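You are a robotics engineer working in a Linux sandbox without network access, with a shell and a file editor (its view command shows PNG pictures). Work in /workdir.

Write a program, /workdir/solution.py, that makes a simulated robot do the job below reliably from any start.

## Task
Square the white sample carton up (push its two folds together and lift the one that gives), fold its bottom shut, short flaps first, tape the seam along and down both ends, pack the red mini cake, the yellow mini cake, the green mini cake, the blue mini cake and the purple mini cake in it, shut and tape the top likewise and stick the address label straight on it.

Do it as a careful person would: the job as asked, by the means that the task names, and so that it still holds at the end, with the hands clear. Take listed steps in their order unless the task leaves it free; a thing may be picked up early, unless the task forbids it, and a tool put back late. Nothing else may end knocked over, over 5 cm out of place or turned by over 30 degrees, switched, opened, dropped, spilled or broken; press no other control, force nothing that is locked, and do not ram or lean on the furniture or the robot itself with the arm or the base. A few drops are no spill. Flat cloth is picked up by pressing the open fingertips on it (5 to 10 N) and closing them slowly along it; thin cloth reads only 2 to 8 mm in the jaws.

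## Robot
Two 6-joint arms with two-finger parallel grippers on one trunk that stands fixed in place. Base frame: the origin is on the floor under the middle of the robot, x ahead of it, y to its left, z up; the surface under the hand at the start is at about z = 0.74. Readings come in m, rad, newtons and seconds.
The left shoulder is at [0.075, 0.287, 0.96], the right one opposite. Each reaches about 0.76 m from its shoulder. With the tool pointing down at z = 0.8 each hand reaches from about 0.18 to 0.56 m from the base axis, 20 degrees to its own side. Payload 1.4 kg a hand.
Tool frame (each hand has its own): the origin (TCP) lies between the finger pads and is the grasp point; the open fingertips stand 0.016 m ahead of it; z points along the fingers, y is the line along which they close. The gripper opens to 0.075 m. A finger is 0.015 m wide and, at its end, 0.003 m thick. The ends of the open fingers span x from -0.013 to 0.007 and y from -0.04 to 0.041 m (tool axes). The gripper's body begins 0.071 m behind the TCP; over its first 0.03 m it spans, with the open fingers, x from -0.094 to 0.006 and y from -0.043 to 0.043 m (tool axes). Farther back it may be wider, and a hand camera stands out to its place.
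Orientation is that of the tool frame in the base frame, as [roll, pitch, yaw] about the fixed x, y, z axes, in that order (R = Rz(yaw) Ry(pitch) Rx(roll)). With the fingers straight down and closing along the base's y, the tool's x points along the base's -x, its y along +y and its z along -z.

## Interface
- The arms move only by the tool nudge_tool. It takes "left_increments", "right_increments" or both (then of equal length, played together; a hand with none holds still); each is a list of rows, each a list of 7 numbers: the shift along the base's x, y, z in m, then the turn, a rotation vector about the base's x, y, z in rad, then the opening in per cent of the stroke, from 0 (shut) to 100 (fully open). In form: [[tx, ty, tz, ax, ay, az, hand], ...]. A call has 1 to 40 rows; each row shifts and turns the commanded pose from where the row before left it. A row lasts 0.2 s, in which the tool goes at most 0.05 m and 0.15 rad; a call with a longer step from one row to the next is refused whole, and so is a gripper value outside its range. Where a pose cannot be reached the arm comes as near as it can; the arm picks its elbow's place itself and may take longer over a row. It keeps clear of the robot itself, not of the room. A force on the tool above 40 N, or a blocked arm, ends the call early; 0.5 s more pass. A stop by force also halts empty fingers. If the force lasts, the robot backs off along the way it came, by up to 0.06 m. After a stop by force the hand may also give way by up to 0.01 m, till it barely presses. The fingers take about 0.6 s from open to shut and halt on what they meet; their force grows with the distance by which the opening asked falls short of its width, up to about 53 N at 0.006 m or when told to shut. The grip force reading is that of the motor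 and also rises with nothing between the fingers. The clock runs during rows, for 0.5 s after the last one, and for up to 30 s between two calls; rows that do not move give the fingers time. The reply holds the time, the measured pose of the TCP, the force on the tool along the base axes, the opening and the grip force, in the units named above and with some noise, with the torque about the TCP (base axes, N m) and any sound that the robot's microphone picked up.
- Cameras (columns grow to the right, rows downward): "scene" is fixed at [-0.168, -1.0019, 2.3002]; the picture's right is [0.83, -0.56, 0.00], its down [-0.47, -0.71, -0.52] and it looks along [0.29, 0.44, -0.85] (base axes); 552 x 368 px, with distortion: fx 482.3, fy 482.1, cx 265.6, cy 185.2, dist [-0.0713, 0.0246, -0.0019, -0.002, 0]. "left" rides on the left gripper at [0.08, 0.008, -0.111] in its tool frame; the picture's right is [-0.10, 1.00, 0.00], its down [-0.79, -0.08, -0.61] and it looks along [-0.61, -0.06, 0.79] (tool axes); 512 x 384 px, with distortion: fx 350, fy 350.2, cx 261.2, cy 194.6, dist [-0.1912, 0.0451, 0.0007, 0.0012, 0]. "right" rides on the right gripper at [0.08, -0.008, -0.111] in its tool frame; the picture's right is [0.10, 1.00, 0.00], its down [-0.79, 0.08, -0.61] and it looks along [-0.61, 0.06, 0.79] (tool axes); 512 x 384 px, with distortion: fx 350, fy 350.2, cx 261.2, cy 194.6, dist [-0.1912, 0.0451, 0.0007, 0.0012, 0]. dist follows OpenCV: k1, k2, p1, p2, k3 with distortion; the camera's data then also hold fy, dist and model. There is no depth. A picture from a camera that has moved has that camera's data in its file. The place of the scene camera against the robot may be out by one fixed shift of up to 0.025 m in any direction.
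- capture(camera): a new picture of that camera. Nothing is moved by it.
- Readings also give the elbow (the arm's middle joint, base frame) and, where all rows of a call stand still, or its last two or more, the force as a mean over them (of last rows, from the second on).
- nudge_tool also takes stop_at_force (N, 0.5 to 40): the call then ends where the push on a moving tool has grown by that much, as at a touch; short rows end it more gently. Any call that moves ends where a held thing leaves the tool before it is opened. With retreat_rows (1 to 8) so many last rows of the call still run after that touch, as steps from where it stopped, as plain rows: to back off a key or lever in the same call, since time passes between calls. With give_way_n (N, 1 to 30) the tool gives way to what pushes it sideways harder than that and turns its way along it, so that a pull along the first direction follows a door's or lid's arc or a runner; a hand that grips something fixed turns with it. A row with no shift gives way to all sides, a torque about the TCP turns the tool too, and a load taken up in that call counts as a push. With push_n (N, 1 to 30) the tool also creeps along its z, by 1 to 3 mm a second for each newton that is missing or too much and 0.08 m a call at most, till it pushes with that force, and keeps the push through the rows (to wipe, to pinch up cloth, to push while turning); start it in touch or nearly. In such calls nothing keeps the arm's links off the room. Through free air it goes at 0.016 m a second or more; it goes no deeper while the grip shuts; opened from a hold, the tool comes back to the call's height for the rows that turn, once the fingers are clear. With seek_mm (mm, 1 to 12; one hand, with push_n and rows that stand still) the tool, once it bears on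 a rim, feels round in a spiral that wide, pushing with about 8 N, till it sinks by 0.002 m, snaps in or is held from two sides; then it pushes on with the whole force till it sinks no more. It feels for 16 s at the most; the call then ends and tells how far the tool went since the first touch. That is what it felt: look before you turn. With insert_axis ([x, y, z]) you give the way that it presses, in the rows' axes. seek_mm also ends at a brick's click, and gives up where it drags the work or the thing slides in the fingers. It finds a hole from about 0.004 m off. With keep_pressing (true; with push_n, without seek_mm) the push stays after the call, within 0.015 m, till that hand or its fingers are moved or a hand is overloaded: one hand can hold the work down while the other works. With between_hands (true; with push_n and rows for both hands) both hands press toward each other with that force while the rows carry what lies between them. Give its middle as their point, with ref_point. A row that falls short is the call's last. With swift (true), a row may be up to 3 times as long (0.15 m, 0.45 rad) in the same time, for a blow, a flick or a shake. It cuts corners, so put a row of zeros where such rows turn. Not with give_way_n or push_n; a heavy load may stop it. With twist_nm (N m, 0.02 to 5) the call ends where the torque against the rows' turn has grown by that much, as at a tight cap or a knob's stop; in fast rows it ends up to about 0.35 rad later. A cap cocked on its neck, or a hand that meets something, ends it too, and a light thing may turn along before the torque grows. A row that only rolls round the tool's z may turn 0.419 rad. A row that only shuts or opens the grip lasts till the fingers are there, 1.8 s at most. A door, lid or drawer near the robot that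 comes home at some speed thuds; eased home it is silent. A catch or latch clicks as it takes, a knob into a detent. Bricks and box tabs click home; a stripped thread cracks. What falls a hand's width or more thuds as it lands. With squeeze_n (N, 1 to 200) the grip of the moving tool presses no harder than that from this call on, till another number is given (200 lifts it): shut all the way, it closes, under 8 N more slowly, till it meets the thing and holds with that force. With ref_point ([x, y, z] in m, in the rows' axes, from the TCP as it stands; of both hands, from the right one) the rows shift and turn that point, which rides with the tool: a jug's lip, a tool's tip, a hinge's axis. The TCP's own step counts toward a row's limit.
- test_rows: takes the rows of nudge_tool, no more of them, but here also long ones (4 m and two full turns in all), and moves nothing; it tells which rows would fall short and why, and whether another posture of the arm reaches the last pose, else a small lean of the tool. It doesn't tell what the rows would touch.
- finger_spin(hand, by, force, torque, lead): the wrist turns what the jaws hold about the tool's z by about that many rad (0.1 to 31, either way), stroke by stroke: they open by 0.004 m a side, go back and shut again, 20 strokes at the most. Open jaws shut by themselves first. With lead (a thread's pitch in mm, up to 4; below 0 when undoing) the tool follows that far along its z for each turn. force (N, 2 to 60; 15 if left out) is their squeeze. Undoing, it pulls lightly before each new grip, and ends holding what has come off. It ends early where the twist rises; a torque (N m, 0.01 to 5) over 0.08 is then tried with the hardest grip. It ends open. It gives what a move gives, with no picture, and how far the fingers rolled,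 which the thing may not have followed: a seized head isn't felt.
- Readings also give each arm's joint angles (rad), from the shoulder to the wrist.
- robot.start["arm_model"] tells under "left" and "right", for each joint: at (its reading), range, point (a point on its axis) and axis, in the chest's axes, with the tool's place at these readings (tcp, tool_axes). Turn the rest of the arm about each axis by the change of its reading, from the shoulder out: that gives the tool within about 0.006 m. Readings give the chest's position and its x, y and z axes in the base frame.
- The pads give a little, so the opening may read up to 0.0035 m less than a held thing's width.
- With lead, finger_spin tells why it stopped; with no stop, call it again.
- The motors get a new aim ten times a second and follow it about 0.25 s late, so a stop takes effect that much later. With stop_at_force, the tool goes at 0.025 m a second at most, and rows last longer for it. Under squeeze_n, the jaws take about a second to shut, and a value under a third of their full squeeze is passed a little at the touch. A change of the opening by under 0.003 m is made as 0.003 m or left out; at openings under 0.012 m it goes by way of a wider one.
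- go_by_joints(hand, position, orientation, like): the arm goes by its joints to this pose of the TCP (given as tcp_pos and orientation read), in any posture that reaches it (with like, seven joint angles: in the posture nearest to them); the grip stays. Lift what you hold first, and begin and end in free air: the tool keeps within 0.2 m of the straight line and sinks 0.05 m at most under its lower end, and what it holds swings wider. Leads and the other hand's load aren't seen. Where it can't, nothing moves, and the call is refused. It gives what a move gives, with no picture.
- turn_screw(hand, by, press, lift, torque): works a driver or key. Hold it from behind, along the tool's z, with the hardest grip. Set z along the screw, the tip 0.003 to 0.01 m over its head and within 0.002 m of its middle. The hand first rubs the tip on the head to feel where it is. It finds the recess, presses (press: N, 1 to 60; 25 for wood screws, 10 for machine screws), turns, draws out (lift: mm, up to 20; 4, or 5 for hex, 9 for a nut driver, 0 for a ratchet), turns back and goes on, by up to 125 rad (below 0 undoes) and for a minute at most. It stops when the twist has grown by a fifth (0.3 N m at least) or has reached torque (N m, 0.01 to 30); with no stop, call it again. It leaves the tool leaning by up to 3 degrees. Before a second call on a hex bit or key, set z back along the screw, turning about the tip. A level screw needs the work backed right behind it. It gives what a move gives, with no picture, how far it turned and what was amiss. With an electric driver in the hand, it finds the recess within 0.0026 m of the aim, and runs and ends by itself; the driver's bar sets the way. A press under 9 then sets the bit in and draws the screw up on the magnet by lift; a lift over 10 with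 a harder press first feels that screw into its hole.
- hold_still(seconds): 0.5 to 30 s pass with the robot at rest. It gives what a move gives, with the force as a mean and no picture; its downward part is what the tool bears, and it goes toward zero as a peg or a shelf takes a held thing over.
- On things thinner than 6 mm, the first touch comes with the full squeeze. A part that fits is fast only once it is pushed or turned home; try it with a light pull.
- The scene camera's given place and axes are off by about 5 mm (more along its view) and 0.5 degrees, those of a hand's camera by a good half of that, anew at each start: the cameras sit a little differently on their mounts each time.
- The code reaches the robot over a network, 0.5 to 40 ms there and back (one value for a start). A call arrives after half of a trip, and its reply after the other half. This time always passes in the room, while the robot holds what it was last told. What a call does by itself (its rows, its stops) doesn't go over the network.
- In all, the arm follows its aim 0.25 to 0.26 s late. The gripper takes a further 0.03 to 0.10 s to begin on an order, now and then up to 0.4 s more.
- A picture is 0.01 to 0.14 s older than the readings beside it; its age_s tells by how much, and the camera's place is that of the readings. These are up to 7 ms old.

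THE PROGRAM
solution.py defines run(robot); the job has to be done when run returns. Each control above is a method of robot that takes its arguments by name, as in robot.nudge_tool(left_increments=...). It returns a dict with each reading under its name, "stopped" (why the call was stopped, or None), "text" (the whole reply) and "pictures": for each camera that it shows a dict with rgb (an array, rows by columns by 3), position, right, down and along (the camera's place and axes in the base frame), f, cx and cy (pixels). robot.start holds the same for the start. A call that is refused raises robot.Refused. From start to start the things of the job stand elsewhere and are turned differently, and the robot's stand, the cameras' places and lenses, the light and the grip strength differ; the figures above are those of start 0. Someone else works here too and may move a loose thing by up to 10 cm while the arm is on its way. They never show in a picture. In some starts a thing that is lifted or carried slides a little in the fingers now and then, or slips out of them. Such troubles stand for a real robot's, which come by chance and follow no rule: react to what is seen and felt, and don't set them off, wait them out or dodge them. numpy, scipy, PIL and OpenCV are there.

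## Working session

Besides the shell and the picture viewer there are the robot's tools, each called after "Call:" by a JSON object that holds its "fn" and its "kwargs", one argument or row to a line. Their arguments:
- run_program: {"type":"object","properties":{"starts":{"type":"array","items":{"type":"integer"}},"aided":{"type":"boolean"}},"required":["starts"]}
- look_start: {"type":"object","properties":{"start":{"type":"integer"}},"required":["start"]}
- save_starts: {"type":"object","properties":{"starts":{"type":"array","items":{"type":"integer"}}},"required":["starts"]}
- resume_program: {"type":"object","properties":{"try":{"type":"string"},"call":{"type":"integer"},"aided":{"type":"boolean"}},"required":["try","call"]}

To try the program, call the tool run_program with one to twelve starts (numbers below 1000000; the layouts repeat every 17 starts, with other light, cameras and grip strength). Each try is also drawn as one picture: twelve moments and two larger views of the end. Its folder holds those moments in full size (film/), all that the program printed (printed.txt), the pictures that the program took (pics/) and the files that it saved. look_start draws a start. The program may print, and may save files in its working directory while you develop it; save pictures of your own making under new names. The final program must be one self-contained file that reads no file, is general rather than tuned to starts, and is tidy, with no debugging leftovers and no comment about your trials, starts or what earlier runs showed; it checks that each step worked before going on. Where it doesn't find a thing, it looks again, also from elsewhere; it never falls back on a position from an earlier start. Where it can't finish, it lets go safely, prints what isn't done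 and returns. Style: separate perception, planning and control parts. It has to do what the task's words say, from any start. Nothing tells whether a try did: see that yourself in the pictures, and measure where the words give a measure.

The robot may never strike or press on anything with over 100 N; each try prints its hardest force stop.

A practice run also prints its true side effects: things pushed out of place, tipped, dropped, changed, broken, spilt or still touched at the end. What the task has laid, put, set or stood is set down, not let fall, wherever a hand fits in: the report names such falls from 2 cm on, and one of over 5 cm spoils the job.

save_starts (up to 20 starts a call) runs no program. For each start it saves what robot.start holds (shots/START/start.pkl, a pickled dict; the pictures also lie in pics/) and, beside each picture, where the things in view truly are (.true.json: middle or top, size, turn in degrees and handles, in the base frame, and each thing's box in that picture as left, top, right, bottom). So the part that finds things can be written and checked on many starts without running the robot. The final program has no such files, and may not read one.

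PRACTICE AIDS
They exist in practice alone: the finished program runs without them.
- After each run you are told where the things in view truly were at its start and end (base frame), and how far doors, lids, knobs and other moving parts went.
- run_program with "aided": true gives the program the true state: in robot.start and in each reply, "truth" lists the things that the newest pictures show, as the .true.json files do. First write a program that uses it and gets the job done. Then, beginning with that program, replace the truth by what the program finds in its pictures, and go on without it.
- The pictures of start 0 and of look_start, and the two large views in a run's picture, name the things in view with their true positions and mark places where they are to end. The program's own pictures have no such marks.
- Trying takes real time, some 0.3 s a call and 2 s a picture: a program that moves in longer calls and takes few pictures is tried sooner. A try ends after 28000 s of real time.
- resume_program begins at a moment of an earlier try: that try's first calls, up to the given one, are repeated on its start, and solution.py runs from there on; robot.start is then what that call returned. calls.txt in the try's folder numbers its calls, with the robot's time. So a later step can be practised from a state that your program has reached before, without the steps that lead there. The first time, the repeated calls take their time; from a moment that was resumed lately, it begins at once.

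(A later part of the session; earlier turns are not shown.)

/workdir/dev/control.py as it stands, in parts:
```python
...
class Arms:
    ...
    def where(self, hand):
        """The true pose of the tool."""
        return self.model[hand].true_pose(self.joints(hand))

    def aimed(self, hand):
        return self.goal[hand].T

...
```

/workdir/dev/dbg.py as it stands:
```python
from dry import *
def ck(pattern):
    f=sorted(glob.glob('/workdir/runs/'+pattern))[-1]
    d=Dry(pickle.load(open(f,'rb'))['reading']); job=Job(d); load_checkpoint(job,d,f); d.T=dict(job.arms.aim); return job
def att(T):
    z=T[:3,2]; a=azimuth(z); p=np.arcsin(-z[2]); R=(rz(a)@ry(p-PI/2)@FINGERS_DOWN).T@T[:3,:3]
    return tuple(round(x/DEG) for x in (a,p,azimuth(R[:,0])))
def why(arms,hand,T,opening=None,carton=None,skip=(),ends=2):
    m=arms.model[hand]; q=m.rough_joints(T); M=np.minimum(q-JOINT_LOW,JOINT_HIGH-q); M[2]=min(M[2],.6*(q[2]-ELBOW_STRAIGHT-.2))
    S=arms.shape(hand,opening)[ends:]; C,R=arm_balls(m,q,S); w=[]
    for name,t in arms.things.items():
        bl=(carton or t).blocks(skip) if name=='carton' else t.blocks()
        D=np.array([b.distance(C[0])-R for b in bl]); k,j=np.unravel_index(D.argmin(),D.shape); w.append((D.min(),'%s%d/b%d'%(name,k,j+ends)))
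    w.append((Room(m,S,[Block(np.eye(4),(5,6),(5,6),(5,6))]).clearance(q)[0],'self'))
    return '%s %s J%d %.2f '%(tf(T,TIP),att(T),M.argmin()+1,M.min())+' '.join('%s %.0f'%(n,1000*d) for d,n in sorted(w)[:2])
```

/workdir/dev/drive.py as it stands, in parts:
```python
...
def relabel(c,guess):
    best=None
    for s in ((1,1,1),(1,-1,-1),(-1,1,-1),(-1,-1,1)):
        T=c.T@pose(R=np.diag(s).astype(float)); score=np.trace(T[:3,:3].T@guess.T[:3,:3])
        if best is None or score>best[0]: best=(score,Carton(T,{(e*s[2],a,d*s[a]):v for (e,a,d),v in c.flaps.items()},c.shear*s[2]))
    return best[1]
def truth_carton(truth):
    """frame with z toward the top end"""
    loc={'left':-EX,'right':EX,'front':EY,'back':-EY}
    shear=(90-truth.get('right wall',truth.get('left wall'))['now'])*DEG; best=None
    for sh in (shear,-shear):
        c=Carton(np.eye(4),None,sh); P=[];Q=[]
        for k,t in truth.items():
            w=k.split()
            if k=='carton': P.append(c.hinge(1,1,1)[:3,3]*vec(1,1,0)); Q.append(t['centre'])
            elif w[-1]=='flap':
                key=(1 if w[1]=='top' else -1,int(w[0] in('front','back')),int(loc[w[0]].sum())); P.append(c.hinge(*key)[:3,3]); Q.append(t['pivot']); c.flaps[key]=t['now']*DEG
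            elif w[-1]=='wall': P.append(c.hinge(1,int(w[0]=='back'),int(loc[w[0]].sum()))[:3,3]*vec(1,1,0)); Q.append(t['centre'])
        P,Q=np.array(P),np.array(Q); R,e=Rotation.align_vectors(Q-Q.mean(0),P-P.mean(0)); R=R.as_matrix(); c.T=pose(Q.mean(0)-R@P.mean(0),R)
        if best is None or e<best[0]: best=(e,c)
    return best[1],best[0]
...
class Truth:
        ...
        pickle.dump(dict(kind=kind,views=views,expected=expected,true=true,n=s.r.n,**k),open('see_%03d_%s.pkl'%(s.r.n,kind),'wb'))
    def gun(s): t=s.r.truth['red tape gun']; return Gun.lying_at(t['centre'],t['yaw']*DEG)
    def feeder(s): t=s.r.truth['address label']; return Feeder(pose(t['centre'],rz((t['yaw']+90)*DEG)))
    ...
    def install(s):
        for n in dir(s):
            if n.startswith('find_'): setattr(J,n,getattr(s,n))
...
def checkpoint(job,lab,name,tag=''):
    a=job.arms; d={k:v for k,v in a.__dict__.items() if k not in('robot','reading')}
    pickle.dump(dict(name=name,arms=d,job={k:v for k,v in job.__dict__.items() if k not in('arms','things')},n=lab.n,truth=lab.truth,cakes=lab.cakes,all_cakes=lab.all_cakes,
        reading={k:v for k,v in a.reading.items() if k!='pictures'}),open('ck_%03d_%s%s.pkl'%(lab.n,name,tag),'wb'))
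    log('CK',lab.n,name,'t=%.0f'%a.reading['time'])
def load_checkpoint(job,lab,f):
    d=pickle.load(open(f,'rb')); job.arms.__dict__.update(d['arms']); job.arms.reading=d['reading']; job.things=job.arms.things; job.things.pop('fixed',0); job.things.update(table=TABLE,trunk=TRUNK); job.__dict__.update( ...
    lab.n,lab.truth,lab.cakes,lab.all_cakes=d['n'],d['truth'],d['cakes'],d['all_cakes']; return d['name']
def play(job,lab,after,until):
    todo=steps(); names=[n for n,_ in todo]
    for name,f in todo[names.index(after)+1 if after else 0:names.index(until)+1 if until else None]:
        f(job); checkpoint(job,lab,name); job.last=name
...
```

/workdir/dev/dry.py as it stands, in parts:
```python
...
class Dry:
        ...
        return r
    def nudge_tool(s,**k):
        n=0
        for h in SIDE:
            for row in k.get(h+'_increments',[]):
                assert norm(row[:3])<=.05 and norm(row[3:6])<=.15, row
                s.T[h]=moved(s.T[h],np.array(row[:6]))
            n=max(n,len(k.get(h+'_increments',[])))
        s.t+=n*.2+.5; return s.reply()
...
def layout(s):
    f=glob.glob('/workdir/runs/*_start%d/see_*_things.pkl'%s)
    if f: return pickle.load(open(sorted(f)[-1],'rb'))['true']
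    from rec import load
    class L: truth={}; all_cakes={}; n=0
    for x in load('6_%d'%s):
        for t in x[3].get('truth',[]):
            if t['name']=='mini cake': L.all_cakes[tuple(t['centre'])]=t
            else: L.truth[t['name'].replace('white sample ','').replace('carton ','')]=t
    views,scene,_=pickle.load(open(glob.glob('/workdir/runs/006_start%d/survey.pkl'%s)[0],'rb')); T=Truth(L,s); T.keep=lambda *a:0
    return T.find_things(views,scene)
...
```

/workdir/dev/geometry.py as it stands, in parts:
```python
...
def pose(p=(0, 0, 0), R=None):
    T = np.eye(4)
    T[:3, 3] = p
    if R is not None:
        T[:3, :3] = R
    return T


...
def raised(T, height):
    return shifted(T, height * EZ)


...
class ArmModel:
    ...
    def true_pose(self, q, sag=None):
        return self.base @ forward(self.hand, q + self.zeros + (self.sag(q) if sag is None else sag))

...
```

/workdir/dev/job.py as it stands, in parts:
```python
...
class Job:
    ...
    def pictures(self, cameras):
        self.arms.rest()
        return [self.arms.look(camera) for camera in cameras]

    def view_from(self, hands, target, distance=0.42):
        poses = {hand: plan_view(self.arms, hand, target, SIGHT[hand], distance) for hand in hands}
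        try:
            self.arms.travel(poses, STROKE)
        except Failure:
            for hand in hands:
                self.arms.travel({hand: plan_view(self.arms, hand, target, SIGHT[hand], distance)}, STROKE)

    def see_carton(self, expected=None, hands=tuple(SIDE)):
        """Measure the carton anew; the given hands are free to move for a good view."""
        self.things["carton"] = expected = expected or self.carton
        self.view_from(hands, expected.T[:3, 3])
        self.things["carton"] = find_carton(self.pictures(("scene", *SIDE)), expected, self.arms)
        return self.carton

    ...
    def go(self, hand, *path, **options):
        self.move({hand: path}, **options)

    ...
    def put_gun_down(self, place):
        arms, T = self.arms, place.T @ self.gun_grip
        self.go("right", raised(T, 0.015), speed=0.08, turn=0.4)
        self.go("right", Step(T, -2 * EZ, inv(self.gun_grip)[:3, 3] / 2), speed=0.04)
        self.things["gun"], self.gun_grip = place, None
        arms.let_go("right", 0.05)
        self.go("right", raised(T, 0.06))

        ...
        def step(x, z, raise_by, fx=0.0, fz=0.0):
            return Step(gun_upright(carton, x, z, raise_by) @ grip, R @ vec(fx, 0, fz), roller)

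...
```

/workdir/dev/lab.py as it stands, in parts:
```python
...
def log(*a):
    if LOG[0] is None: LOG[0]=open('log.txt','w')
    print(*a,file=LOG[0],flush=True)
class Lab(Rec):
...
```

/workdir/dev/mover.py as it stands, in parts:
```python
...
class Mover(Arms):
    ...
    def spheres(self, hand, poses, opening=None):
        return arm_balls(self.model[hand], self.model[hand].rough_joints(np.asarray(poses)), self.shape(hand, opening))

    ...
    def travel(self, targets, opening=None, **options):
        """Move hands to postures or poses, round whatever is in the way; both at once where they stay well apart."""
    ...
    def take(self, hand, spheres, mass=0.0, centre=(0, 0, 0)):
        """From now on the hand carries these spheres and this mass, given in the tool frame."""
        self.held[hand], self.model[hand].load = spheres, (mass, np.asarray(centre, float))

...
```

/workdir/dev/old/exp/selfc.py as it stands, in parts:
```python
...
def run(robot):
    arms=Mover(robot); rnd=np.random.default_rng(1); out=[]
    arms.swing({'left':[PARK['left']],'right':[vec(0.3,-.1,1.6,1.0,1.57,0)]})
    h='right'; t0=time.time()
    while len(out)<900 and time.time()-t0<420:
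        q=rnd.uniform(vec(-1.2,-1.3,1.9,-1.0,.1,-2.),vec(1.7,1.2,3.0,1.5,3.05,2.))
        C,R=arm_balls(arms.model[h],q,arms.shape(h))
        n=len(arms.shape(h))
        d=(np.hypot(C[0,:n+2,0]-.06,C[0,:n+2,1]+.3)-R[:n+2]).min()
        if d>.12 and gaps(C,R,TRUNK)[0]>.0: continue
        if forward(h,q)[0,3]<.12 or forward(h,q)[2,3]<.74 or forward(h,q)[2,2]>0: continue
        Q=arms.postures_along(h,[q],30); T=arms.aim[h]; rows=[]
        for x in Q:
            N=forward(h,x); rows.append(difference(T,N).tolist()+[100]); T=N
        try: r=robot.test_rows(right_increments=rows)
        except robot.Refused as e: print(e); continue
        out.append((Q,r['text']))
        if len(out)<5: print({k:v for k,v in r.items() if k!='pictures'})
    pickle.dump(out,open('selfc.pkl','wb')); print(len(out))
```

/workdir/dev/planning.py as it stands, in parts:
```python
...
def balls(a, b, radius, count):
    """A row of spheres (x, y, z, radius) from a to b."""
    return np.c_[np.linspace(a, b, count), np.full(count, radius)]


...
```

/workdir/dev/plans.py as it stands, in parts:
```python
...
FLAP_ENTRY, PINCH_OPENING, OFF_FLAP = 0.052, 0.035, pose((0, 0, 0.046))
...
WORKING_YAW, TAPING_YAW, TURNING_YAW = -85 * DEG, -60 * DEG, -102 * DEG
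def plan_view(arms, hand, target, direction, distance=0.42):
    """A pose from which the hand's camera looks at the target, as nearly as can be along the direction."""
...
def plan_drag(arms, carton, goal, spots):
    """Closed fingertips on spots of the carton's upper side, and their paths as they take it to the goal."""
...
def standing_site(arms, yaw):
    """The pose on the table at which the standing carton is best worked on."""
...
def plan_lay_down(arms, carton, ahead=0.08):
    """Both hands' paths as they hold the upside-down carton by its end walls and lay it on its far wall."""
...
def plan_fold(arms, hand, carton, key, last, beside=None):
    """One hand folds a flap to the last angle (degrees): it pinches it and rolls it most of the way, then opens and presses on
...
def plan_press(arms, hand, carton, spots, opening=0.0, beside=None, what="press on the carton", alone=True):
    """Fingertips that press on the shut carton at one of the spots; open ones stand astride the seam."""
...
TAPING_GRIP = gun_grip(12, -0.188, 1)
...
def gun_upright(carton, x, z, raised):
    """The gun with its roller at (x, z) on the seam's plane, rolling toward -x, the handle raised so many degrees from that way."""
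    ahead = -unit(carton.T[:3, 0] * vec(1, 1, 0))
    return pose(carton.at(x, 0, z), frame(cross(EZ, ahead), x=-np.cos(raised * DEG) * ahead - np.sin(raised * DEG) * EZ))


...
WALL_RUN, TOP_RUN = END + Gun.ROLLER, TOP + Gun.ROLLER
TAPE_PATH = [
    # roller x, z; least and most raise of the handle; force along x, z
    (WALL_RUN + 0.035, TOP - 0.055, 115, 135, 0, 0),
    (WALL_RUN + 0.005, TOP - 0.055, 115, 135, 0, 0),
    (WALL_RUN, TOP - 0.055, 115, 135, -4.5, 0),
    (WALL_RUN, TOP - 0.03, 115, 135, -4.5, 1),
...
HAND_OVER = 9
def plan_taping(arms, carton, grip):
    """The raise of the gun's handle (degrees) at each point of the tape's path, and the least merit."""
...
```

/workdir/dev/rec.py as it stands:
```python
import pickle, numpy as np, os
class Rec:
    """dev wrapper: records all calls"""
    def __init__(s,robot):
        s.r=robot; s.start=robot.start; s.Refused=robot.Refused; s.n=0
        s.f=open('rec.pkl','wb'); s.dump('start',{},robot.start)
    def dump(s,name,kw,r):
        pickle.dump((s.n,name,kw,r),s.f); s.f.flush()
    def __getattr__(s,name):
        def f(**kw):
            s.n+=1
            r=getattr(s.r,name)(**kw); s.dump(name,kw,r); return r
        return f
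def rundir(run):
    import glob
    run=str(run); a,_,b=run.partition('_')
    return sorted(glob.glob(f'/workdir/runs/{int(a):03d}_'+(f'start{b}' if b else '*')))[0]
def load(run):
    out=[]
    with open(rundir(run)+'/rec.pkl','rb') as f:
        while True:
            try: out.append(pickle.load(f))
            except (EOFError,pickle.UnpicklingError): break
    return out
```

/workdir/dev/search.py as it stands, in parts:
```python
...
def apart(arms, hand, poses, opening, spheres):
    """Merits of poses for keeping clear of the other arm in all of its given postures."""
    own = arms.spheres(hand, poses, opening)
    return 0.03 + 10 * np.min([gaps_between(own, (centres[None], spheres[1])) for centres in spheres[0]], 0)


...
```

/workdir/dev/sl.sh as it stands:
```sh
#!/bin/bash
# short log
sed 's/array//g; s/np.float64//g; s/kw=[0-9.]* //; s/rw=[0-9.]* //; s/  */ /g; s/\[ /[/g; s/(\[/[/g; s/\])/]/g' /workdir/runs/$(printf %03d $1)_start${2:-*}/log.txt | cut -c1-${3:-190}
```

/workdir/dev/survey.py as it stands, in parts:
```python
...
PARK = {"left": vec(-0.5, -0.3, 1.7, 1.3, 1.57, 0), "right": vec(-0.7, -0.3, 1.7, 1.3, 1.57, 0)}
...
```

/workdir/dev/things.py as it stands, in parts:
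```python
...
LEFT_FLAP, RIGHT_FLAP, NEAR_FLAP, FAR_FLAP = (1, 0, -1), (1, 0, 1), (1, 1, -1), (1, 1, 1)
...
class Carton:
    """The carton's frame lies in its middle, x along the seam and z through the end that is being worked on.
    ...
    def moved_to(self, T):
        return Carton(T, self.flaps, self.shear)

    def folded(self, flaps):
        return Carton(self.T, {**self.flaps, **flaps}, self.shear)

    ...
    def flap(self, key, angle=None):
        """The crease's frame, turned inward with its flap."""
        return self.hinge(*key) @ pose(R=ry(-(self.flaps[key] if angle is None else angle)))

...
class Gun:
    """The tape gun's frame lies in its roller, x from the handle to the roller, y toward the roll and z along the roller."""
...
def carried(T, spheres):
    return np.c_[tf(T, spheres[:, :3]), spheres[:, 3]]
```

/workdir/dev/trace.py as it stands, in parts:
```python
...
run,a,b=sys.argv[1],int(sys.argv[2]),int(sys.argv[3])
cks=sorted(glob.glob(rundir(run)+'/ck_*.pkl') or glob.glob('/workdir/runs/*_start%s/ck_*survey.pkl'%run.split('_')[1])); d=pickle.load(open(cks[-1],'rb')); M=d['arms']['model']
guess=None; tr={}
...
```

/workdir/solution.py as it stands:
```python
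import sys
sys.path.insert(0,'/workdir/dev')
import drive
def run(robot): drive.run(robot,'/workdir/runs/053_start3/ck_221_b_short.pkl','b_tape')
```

View /workdir/runs/054_start3/film.png

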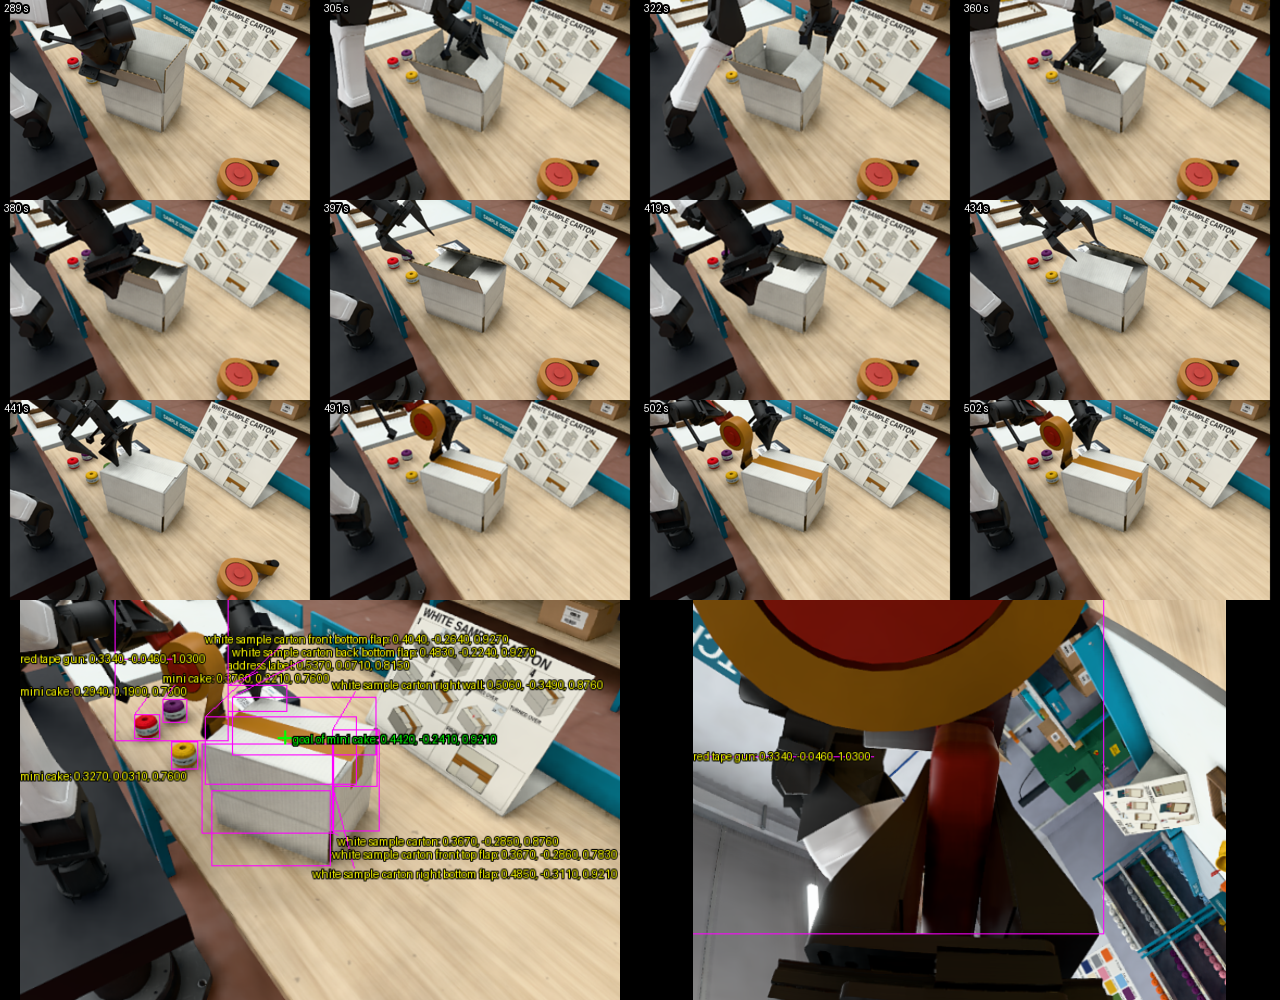

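```bash
cd /workdir/dev && cat > gtrace.py <<'E'
"""python gtrace.py RUN_START a b : roller in the carton's frame"""
from drive import *
from rec import load, rundir
run,a,b=sys.argv[1],int(sys.argv[2]),int(sys.argv[3])
d=pickle.load(open(sorted(glob.glob(rundir(run)+'/ck_*.pkl'))[-1],'rb')); M=d['arms']['model']; m=M['right']; m.load=(Gun.MASS,tf(inv(TAPING_GRIP),Gun.CENTRE)); tr={}
for n,name,kw,r in load(run):
    now={t['name'].replace('white sample ','').replace('carton ',''):t for t in r.get('truth',[])}; tr.update(now)
    if not a<=n<=b or name!='nudge_tool' or 'right_increments' not in kw: continue
    c=relabel(truth_carton({**{k:t for k,t in tr.items() if k=='left wall' and not any(f in now for f in('left wall','right wall'))},**now})[0],Carton(pose(R=rz(-1))))
    G=inv(c.T)@m.true_pose(np.delete(r['right_joint angles'],2))@inv(TAPING_GRIP); f=lambda v:' '.join('%d'%round(x) for x in v)
    print(n,'roller',f(1000*(G[:3,3]-vec(0,0,TOP))),'e %d'%(np.arctan2(-G[2,0],G[0,0])/DEG),'lean %d'%(np.arcsin(G[2,2])/DEG),'F',f(c.T[:3,:3].T@r['right_contact_force']),
      'true-est',f(1000*(tf(inv(c.T),now['red tape gun']['centre'])-tf(G,Gun.MIDDLE))) if 'red tape gun' in now else '',r.get('heard') or '')
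E
./py gtrace.py 54_3 284 315; ls ../runs/054_start3/*.pkl
```

```text
285 roller 482 -74 -95 e 0 lean 89 F -5 1 0 true-est 0 0 -65 
286 roller 484 -74 -153 e 0 lean 89 F 4 0 1 true-est -2 0 -6 
287 roller 482 -75 -162 e 1 lean 89 F 1 0 1 true-est 1 1 1 
288 roller 482 -75 -163 e 1 lean 89 F -3 0 1 true-est 1 1 2 
289 roller 481 -74 -112 e 1 lean 88 F 0 0 -7 true-est 1 -1 0 
290 roller 171 0 -46 e 114 lean 0 F -5 -3 -4 true-est 0 -1 2 
291 roller 170 0 -46 e 114 lean 0 F -1 -1 -3 true-est 0 -1 2 
292 roller 142 -2 -63 e 115 lean 0 F 4 1 -3 true-est 0 -1 2 
293 roller 132 -3 -57 e 116 lean 0 F 12 2 -4 true-est 2 -1 2 
294 roller 133 -1 -34 e 116 lean 0 F 5 0 -7 true-est 2 -1 1 rip
295 roller 131 0 -2 e 111 lean 0 F 4 1 -6 true-est 3 -2 2 rip
296 roller 109 1 22 e 109 lean 0 F 4 3 -3 true-est 0 1 2 
297 roller 104 -3 11 e 103 lean 0 F 6 2 -1 true-est 1 1 2 
298 roller 101 -4 9 e 98 lean 1 F 5 1 6 true-est 1 0 3 rip
299 roller 80 0 9 e 91 lean 0 F 5 2 7 true-est 1 2 4 rip
300 roller 35 -1 7 e 86 lean 1 F -1 0 5 true-est 1 3 5 rip
304 roller -16 0 7 e 81 lean 1 F 4 3 8 true-est 2 4 5 rip, rip
305 roller -66 -2 6 e 71 lean 1 F 2 1 6 true-est 2 3 6 rip
306 roller -102 0 8 e 61 lean 0 F 3 -2 0 true-est 2 4 5 rip
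307 roller -120 3 9 e 51 lean 0 F 1 0 2 true-est 1 3 3 rip
308 roller -128 -2 4 e 40 lean 0 F 3 -3 -5 true-est 0 4 3 
309 roller -129 2 2 e 34 lean 0 F -2 0 0 true-est -1 4 2 
310 roller -134 2 -40 e 30 lean 0 F -3 0 -1 true-est -1 4 3 
311 roller -134 1 -66 e 30 lean 0 F -3 -1 -1 true-est -1 3 3 
312 roller -133 -1 -65 e 41 lean 0 F -7 3 -6 true-est -2 4 2 
313 roller -132 0 -64 e 49 lean 0 F -5 4 -5 true-est -3 4 2 snap
314 roller -165 0 -63 e 45 lean 0 F 4 -4 -5 true-est 1 3 2 
315 roller -165 0 -38 e 47 lean 0 F 0 0 -7 true-est -2 3 2 
../runs/054_start3/ck_254_b_far.pkl
../runs/054_start3/ck_281_b_long.pkl
../runs/054_start3/ck_315_b_long_failed.pkl
../runs/054_start3/rec.pkl
../runs/054_start3/see_254_carton.pkl
../runs/054_start3/see_274_carton.pkl
../runs/054_start3/see_281_carton.pkl
../runs/054_start3/see_284_gun.pkl
```

```bash
cd /workdir/dev && head -12 old/exp/fric.py; cat lab.py | head -40; cat > xp.py <<'E'
from drive import *
def begin(robot,pattern):
    ck=sorted(glob.glob('/workdir/runs/'+pattern))[-1]
    lab=Lab(robot); Truth(lab,int(os.getcwd().split('start')[-1])%17).install()
    class S: start=pickle.load(open(ck,'rb'))['reading']
    job=Job(S); job.arms.robot=lab; load_checkpoint(job,lab,ck); return job,lab
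E
cat > x1.py <<'E'
from xp import *
def run(robot):
    job,lab=begin(robot,'054_start3/ck_315*'); arms=job.arms
    T=arms.where('left'); job.go('left',T,raised(T,.03)); arms.travel({'left':PARK['left']})
    job.go('right',raised(arms.aimed('right'),.05))
    arms.travel({"right": raised(job.gun_rest.T @ job.gun_grip, 0.06)}, speed=0.15, turn=0.5)
    job.put_gun_down(job.gun_rest); job.see_carton(); checkpoint(job,lab,'b_tape')
    c=job.carton
    arms.travel({'left':plan_view(arms,'left',c.at(-.12,0,.02),c.T[:3,0]-.5*EZ,.33)}); job.pictures(['left'])
    job.view_from(['right'],tf(job.gun_rest.T,(-.05,.02,0)),.3); job.pictures(['right'])
    try: play(job,lab,'b_tape','t_spread')
    except Exception as e: log(traceback.format_exc()); print('FAILED',lab.n,e)
E
printf "import sys\nsys.path.insert(0,'/workdir/dev')\nfrom x1 import run\n" > ../solution.py
```

```text
import sys; sys.path.insert(0,'/workdir/dev')
from drive import *
def begin(robot,pattern):
    ck=sorted(glob.glob('/workdir/runs/'+pattern))[-1]
    lab=Lab(robot); Truth(lab,3).install()
    class S: start=pickle.load(open(ck,'rb'))['reading']
    job=Job(S); job.arms.robot=lab; load_checkpoint(job,lab,ck); return job
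def run(robot):
    job=begin(robot,'049_start3/ck_170_stage*'); arms=job.arms; h='right'; P=vec(.50,-.45,TABLE_Z)
    arms.travel({'left':PARK['left']})
    for tilt,az in [(0,0)]+[(t,a) for a in (0,45,90,135,180) for t in (8,16,25,35,45,55)]:
        n=rz(az*DEG)@ry(tilt*DEG)@EZ; R0=Rotation.align_vectors([-EZ],[n])[0].as_matrix()
"""dev harness: recording, truth, checkpoints"""
import pickle, json, os, sys, traceback
from survey import *
from rec import Rec, rundir, load
np.set_printoptions(precision=3,suppress=True,linewidth=200)
LOG=[None]
def log(*a):
    if LOG[0] is None: LOG[0]=open('log.txt','w')
    print(*a,file=LOG[0],flush=True)
class Lab(Rec):
    def __init__(s,robot):
        s.truth={}; s.cakes=[]; s.all_cakes={}; super().__init__(robot)
    def dump(s,name,kw,r):
        super().dump(name,kw,r)
        for l in r.get('text','').split('\n'):
            if l and not l.startswith(('left_','right_','time','chest','taken','stops so far')) and 'joints allow' not in l: log('TEXT',s.n,l)
        ck=[t for t in r.get('truth',[]) if t['name']=='mini cake']
        if ck: s.cakes=ck
        s.all_cakes.update({tuple(np.round(t['centre'],2)):t for t in ck})
        for t in r.get('truth',[]): t['n']=s.n
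        if r.get('heard'): log('HEARD',s.n,r['heard'])
        s.now={t['name'].replace('white sample ','').replace('carton ',''):t for t in r.get('truth',[])}
        s.truth.update(s.now)
    def angles(s):
        return ' '.join('%s=%.1f'%(''.join(w[0] if w!='back' else 'k' for w in k.split()),t['now']) for k,t in sorted(s.now.items()) if 'now' in t and (t['now']!=0 or 'wall' in k))
    def state(s):
        c=s.now.get('carton',{})
        return '[%d] %s %s yaw %s tilt %s'%(s.n,s.angles(),c.get('centre'),c.get('yaw'),c.get('tilt'))
def save(name,arms,**extra):
    r=arms.robot
    pickle.dump(dict(n=r.n,model=arms.model,aim=arms.aim,goal=arms.goal,truth=r.truth,cakes=r.cakes,reading={k:v for k,v in arms.reading.items() if k!='pictures'},extra=extra),open('ck_%s.pkl'%name,'wb'))
    print('ck',name,r.n); log('ck',name,r.n)
def restore(robot,run,name):
    r=Lab(robot)
    if name=='survey':
        a=Arms(r); v,sc,m=pickle.load(open(rundir(run)+'/survey.pkl','rb')); a.aim={h:forward(h,PARK[h]) for h in SIDE}; a.adopt(m); r.n=51
        for _,_,_,x in load(run)[:53]:
            r.truth.update({t['name'].replace('white sample ','').replace('carton ',''):t for t in x.get('truth',[])})
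        return r,a,{}
    d=pickle.load(open(rundir(run)+'/ck_%s.pkl'%name,'rb'))
```

Call:
{"fn": "resume_program", "kwargs": {
  "try": "054_start3",
  "call": 315,
  "aided": true
}}

```text
start 3: the program ran to its end; ended at 572 s after 39 calls; force stops 0; side effects: none; picture: runs/055_start3/film.png
truly, at the start (base frame, m): white sample carton middle [0.372, -0.214, 0.742], turned -88.0 degrees; mini cake middle [0.294, 0.19, 0.76], turned 18.0 degrees; white sample carton inside top [0.327, -0.216, 0.828], turned -88.0 degrees; mini cake middle [0.327, 0.031, 0.76], turned -106.0 degrees; mini cake middle [0.42, -0.016, 0.76], turned -171.0 degrees; mini cake middle [0.541, -0.087, 0.76], turned 9.0 degrees; mini cake middle [0.376, 0.221, 0.76], turned -108.0 degrees; address label middle [0.537, 0.071, 0.815], turned -88.0 degrees; white sample carton left bottom flap middle [0.28, -0.183, 0.749], turned to 0.0 degrees (shut 90.0, open 0.0); white sample carton left wall middle [0.37, -0.179, 0.749], turned to 2.0 degrees (shut 90.0, open 0.0); white sample carton front bottom flap middle [0.278, -0.218, 0.742], turned to 0.0 degrees (shut 90.0, open 0.0); white sample carton left top flap middle [0.46, -0.175, 0.749], turned to 0.0 degrees (shut 90.0, open 0.0); white sample carton front top flap middle [0.465, -0.21, 0.742], turned to 0.0 degrees (shut 90.0, open 0.0); white sample carton back bottom flap middle [0.285, -0.388, 0.752], turned to 0.0 degrees (shut 90.0, open 0.0); white sample carton back wall middle [0.379, -0.384, 0.752], turned to 178.0 degrees (shut 90.0, open 0.0); white sample carton right bottom flap middle [0.29, -0.423, 0.745], turned to -0.0 degrees (shut 90.0, open 0.0)
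truly, at the end (base frame, m): white sample carton middle [0.391, -0.267, 0.876], turned -65.0 degrees; mini cake middle [0.294, 0.19, 0.76], turned 18.0 degrees; white sample carton inside top [0.469, -0.231, 0.921], turned -65.0 degrees; mini cake middle [0.327, 0.031, 0.76], turned -106.0 degrees; mini cake middle [0.42, 0.05, 0.76], turned 174.0 degrees; mini cake middle [0.546, -0.051, 0.76], turned 9.0 degrees; mini cake middle [0.376, 0.221, 0.76], turned -108.0 degrees; address label middle [0.537, 0.071, 0.815], turned -88.0 degrees; white sample carton left bottom flap middle [0.436, -0.163, 0.923], turned to 90.0 degrees (shut 90.0, open 0.0); white sample carton front bottom flap middle [0.43, -0.249, 0.927], turned to 90.2 degrees (shut 90.0, open 0.0); white sample carton back bottom flap middle [0.512, -0.218, 0.927], turned to 90.3 degrees (shut 90.0, open 0.0); white sample carton left wall middle [0.42, -0.123, 0.876], turned to 87.9 degrees (shut 90.0, open 0.0); white sample carton right bottom flap middle [0.505, -0.305, 0.921], turned to 92.6 degrees (shut 90.0, open 0.0); white sample carton back wall middle [0.551, -0.2, 0.876], turned to 92.1 degrees (shut 90.0, open 0.0); white sample carton right wall middle [0.522, -0.344, 0.876], turned to 87.9 degrees (shut 90.0, open 0.0); white sample carton left top flap middle [0.42, -0.124, 0.787], turned to 0.8 degrees (shut 90.0, open 0.0)
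truly, parts that move: white sample carton left bottom flap turns from 90 (shut) to 0 (open) degrees: 0 at the start, 0 to 100.4 on the way, 90 at the end; white sample carton left wall turns from 90 (shut) to 0 (open) degrees: 2 at the start, 2 to 90 on the way, 87.9 at the end; white sample carton front bottom flap turns from 90 (shut) to 0 (open) degrees: 0 at the start, -27.7 to 90.3 on the way, 90.2 at the end; white sample carton left top flap turns from 90 (shut) to 0 (open) degrees: 0 at the start, 0 to 0.8 on the way, 0.8 at the end; white sample carton front top flap turns from 90 (shut) to 0 (open) degrees: 0 at the start, -0.9 to 2.1 on the way, -0.2 at the end; white sample carton back bottom flap turns from 90 (shut) to 0 (open) degrees: 0 at the start, -28.3 to 90.3 on the way, 90.3 at the end; white sample carton back wall turns from 90 (shut) to 0 (open) degrees: 178 at the start, 90 to 178 on the way, 92.1 at the end; white sample carton right bottom flap turns from 90 (shut) to 0 (open) degrees: -0 at the start, -0 to 99.6 on the way, 92.6 at the end
FAILED 354 an arm was stopped: out of reach
```

```bash
cd /workdir/dev && ./sl.sh 55 3 260 | grep -v "^ " | tail -12; ls ../runs/055_start3/pics | tail -22 | grep png | tr '\n' ' '; cat mont.py
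```

```text
TEXT 0 right hand out of reach, approached as far as the arm can: row 4 (row 4: the arm would meet the other arm; short by 0.005 m and 0.0 rad)
SEE 329 at [0.444 -0.244 0.876] yaw -59.4 z[-0. -0. 1.] shear 2.1 LRNF 90 93 90 90 / 1 0 0 2 off [5. -1. -0. 0. -0. 2.] fit 0.0019
CK 329 b_tape t=532
SEE 347 at [0.47 -0.234 0.876] yaw -65.2 z[0. 0. 1.] shear 2.1 LRNF 90 93 90 90 / 1 0 0 2 off [40. 6. -0. -0. 0. 37.] fit 0.0007
TEXT 354 right hand out of reach, approached as far as the arm can: row 4 (row 4: joint 4 at its end (1 is at the shoulder); short by 0.01 m and 0.0 rad)
Traceback (most recent call last):
geometry.Failure: an arm was stopped: out of reach

378_scene.png 379_left.png 380_right.png 383_left.png 386_right.png 396_scene.png 397_left.png 398_right.png import sys,glob,cv2,numpy as np
# usage: mont.py run pattern cols scale [first last]
from rec import rundir; run=rundir(sys.argv[1])
fs=sorted(glob.glob(run+'/'+sys.argv[2]+'.png')); cols=int(sys.argv[3]); sc=float(sys.argv[4])
if len(sys.argv)>5: fs=fs[int(sys.argv[5]):(int(sys.argv[6]) if len(sys.argv)>6 else None)]
ims=[]
for f in fs:
    im=cv2.imread(f); im=cv2.resize(im,None,fx=sc,fy=sc,interpolation=cv2.INTER_AREA if sc<1 else cv2.INTER_CUBIC)
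    cv2.putText(im,f.split('/')[-1][:-4],(3,14),0,0.5,(0,255,255),1); ims.append(im)
H=max(i.shape[0] for i in ims);W=max(i.shape[1] for i in ims)
ims=[np.pad(i,((0,H-i.shape[0]),(0,W-i.shape[1]),(0,0))) for i in ims]
while len(ims)%cols: ims.append(np.zeros_like(ims[0]))
cv2.imwrite('/workdir/tmp/m.png',np.vstack([np.hstack(ims[i:i+cols]) for i in range(0,len(ims),cols)]))
print(len(fs))
```

```bash
cd /workdir/dev && python mont.py 55_3 'pics/3[78]*' 2 1.1 1 5
```

```text
4
```

View /workdir/tmp/m.png

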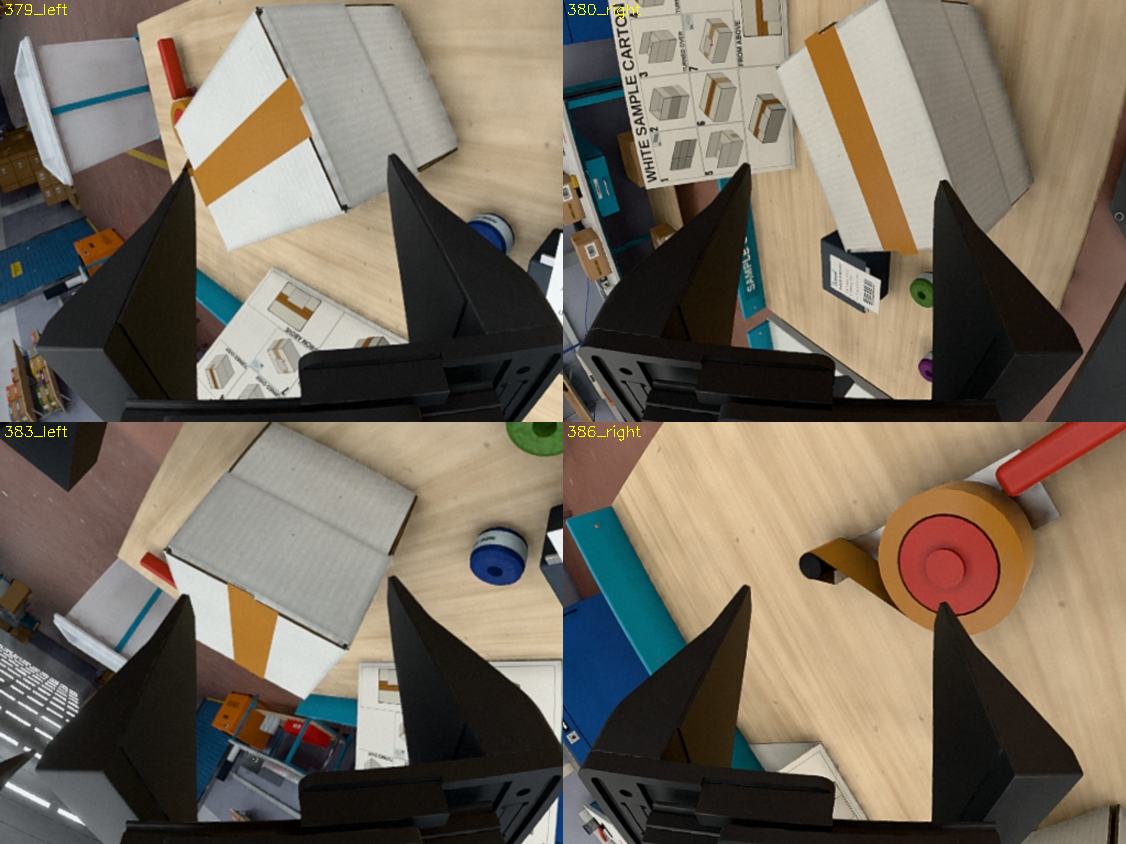

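```bash
cd /workdir/dev && python trace.py 55_3 335 354 | sed 's/z\[-\?0\. -\?0\. 1\.\]//; s/ shear.*x^/ /'; cat > /tmp/t.py <<'E'
from dbg import *
import plans
j=ck('055_start3/ck_329*'); a=j.arms; c=j.carton
site = standing_site(a, TURNING_YAW); goal = pose((*site[:2, 3], c.T[2, 3]), site[:3, :3]); print(site[:2,3])
paths,m=plan_drag(a,c,goal,{"left": (-0.07, 0.0, TOP + 0.002), "right": (0.07, 0.0, TOP + 0.002)}); print(m)
for h in SIDE:
    for T in paths[h]: print(h,why(a,h,T,0))
for yaw in (-60,-70,-80,-90,-102):
    print(yaw,[round(plan_lay_down(a,c.moved_to(pose((x,y,c.T[2,3]),rz(yaw*DEG))))[1],2) for x,y in ((.43,-.24),(.4,-.24),(.43,-.2),(.4,-.18))])
E
./py /tmp/t.py
```

```text
336 l*[410 -183 975] w0 r*[485 -305 991] w0 [0.444 -0.244 0.876] yaw -59.4  -0
337 l*[410 -183 927] w0 r*[481 -304 950] w0 [0.444 -0.244 0.876] yaw -59.4  -0
338 l*[417 -177 926] w0 r*[454 -308 944] w0 [0.448 -0.242 0.876] yaw -59.9  -0
339 l*[431 -166 926] w0 r*[435 -311 946] w0 [0.459 -0.231 0.876] yaw -63.7  -0
340 l*[445 -167 926] w0 r*[415 -311 946] w0 [0.47 -0.233 0.876] yaw -65.2  -0
341 l*[446 -169 971] w0 r*[418 -311 1012] w0 [0.47 -0.233 0.876] yaw -65.2  -0
342 l[446 -169 971] w0 r*[338 -326 1057] w75 [0.47 -0.233 0.876] yaw -65.2  -0
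343 l*[380 -79 1088] w75 r[338 -325 1056] w75 [0.47 -0.234 0.876] yaw -65.2  0
344 l[380 -79 1086] w75 r[338 -325 1056] w75 [0.47 -0.234 0.876] yaw -65.2  0
348 l[380 -79 1086] w75 r*[501 -297 999] w0 [0.47 -0.234 0.876] yaw -65.2  0
349 l*[441 -170 977] w0 r[501 -297 999] w0 [0.47 -0.233 0.876] yaw -65.2  -0
350 l*[440 -169 926] w0 r*[494 -298 943] w0 [0.47 -0.234 0.876] yaw -65.1  -0
351 l*[440 -169 925] w0 r*[462 -305 941] w0 [0.47 -0.234 0.876] yaw -65.1  -0
352 l*[440 -169 925] w0 r*[439 -308 941] w0 [0.47 -0.234 0.876] yaw -65.2  -0
353 l*[442 -169 926] w0 r*[413 -308 944] w0 [0.471 -0.233 0.876] yaw -65.2  -0
354 l*[442 -170 972] w0 r*[415 -309 1001] w0 [0.471 -0.233 0.876] yaw -65.2  -0
[ 0.43 -0.24]
0.22741449946840075
left [ 0.408 -0.184  0.931] (-45, 60, 100) J3 0.28 carton9/b2 10 trunk1/b36 94
left [ 0.419 -0.176  0.931] (-45, 60, 100) J3 0.29 carton11/b2 10 trunk1/b36 100
left [ 0.432 -0.171  0.93 ] (-45, 60, 100) J3 0.27 carton11/b2 10 trunk1/b36 106
left [ 0.445 -0.172  0.93 ] (-45, 60, 100) J3 0.23 carton11/b2 10 trunk1/b37 109
right [ 0.479 -0.304  0.93 ] (15, 80, -25) J4 0.32 carton9/b2 14 trunk0/b38 156
right [ 0.459 -0.31   0.93 ] (15, 80, -25) J4 0.37 carton9/b2 14 trunk0/b38 162
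right [ 0.437 -0.311  0.93 ] (15, 80, -25) J4 0.40 carton9/b2 14 self 162
right [ 0.415 -0.308  0.93 ] (15, 80, -25) J4 0.43 carton9/b2 14 self 158
-60 [(-0.69), (-0.57), (-0.5), (-0.36)]
-70 [(-0.39), (-0.34), (-0.23), (-0.1)]
-80 [(-0.12), (-0.1), (0.1), (0.19)]
-90 [(0.2), (0.16), (0.27), (0.27)]
-102 [(0.34), (0.26), (0.33), (0.34)]
```

```bash
cd /workdir/dev
cat > /tmp/t.py <<'E'
from dbg import *
import plans
plans.require=lambda m,w:print(w,round(m,2),end='; ')
import search; search.require=plans.require
j=ck('054_start3/ck_281*'); a=j.arms
for k in COLOURS: del a.things[k]
for dz in (0,-.0843):
    c=ck('054_start3/ck_281*').carton; c=c.moved_to(raised(c.T,dz)); a.things['carton']=c; a.take('right',NONE)
    o=c.folded({FAR_FLAP:-28*DEG,NEAR_FLAP:-28*DEG,LEFT_FLAP:0})
    far = plan_fold(a, "left", o.folded({LEFT_FLAP: PI / 2}), FAR_FLAP, 90)
    centres, radii = a.spheres("left", far[0] + [step.T for step in far[1][:3]], PINCH_OPENING)
    edge = carried(o.flap(FAR_FLAP, 48 * DEG), balls((0, -0.12, 0.08), (0, 0.12, 0.08), 0.012, 13))
    beside = np.concatenate([centres, np.tile(edge[:, :3], (len(centres), 1, 1))], 1), np.r_[radii, edge[:, 3]]
    p=plan_fold(a, "right", o, LEFT_FLAP, 100, beside); print(why(a,'right',p[2][-1].T,.04), apart(a,'right',p[2][-1].T[None],.04,beside))
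    grip=TAPING_GRIP; raises,m=plan_taping(a,c,grip); print(raises,m); a.take("right", carried(inv(grip), Gun.BALLS))
    P=[gun_upright(c,x,z,r)@grip for (x,z,*_),r in zip(TAPE_PATH,raises)][HAND_OVER:]+[gun_upright(c,-WALL_RUN,TAPE_PATH[-1][1],r)@grip for r in (42,50,58)]+[gun_upright(c,-WALL_RUN-.03,TAPE_PATH[-1][1],45)@grip]
    beside=a.spheres('right',P)
    for y in (.045,.056,.068):
        print('y',y,end=' ')
        for x in (-.1,-.07,-.04,-.01,.02): T=plan_press(a,'left',c,[(x,y)],0,beside,'%.2f'%x); print(att(T),end=' ')
        print()
E
./py /tmp/t.py
```

```text
fold a flap 0.22; fold a flap 0.12; [ 0.361 -0.235  0.913] (53, 79, 27) J4 0.51 carton9/b2 -6 self 109 [0.299]
[115 115 115 115 110 105 100  95  90  85  80  70  60  50  40  35  30  30] 0.245
y 0.045 -0.10 0.16; (-90, 40, -50) -0.07 0.0; (-90, 40, -25) -0.04 -0.16; (-105, 40, 75) -0.01 -0.1; (-90, 40, 50) 0.02 -0.21; (-15, 40, -100) 
y 0.056 -0.10 0.22; (-90, 40, -50) -0.07 -0.01; (-90, 40, 0) -0.04 -0.1; (-75, 40, -50) -0.01 -0.19; (-15, 40, -100) 0.02 -0.19; (-15, 40, -100) 
y 0.068 -0.10 0.21; (-90, 40, -25) -0.07 0.08; (-105, 40, 50) -0.04 0.02; (-75, 40, -50) -0.01 -0.1; (-45, 40, 25) 0.02 -0.17; (-15, 40, -100) 
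fold a flap 0.22; fold a flap 0.21; [ 0.361 -0.235  0.829] (53, 79, 27) J4 0.83 carton9/b2 -6 table0/b2 98 [0.299]
[115 115 115 115 110 105 100  95  90  85  80  70  60  50  40  35  30  30] 0.245
y 0.045 -0.10 0.16; (-90, 40, -50) -0.07 0.17; (-90, 40, -50) -0.04 0.07; (-90, 40, -50) -0.01 -0.11; (-75, 50, -100) 0.02 -0.14; (-60, 40, -100) 
y 0.056 -0.10 0.27; (-90, 40, -50) -0.07 0.27; (-90, 40, -50) -0.04 0.08; (-90, 40, -25) -0.01 -0.08; (-75, 40, -25) 0.02 -0.14; (-60, 40, -100) 
y 0.068 -0.10 0.39; (-90, 40, -50) -0.07 0.27; (-90, 40, -25) -0.04 0.11; (-90, 40, 0) -0.01 0.03; (-75, 40, -50) 0.02 -0.12; (-90, 40, 75) 
```

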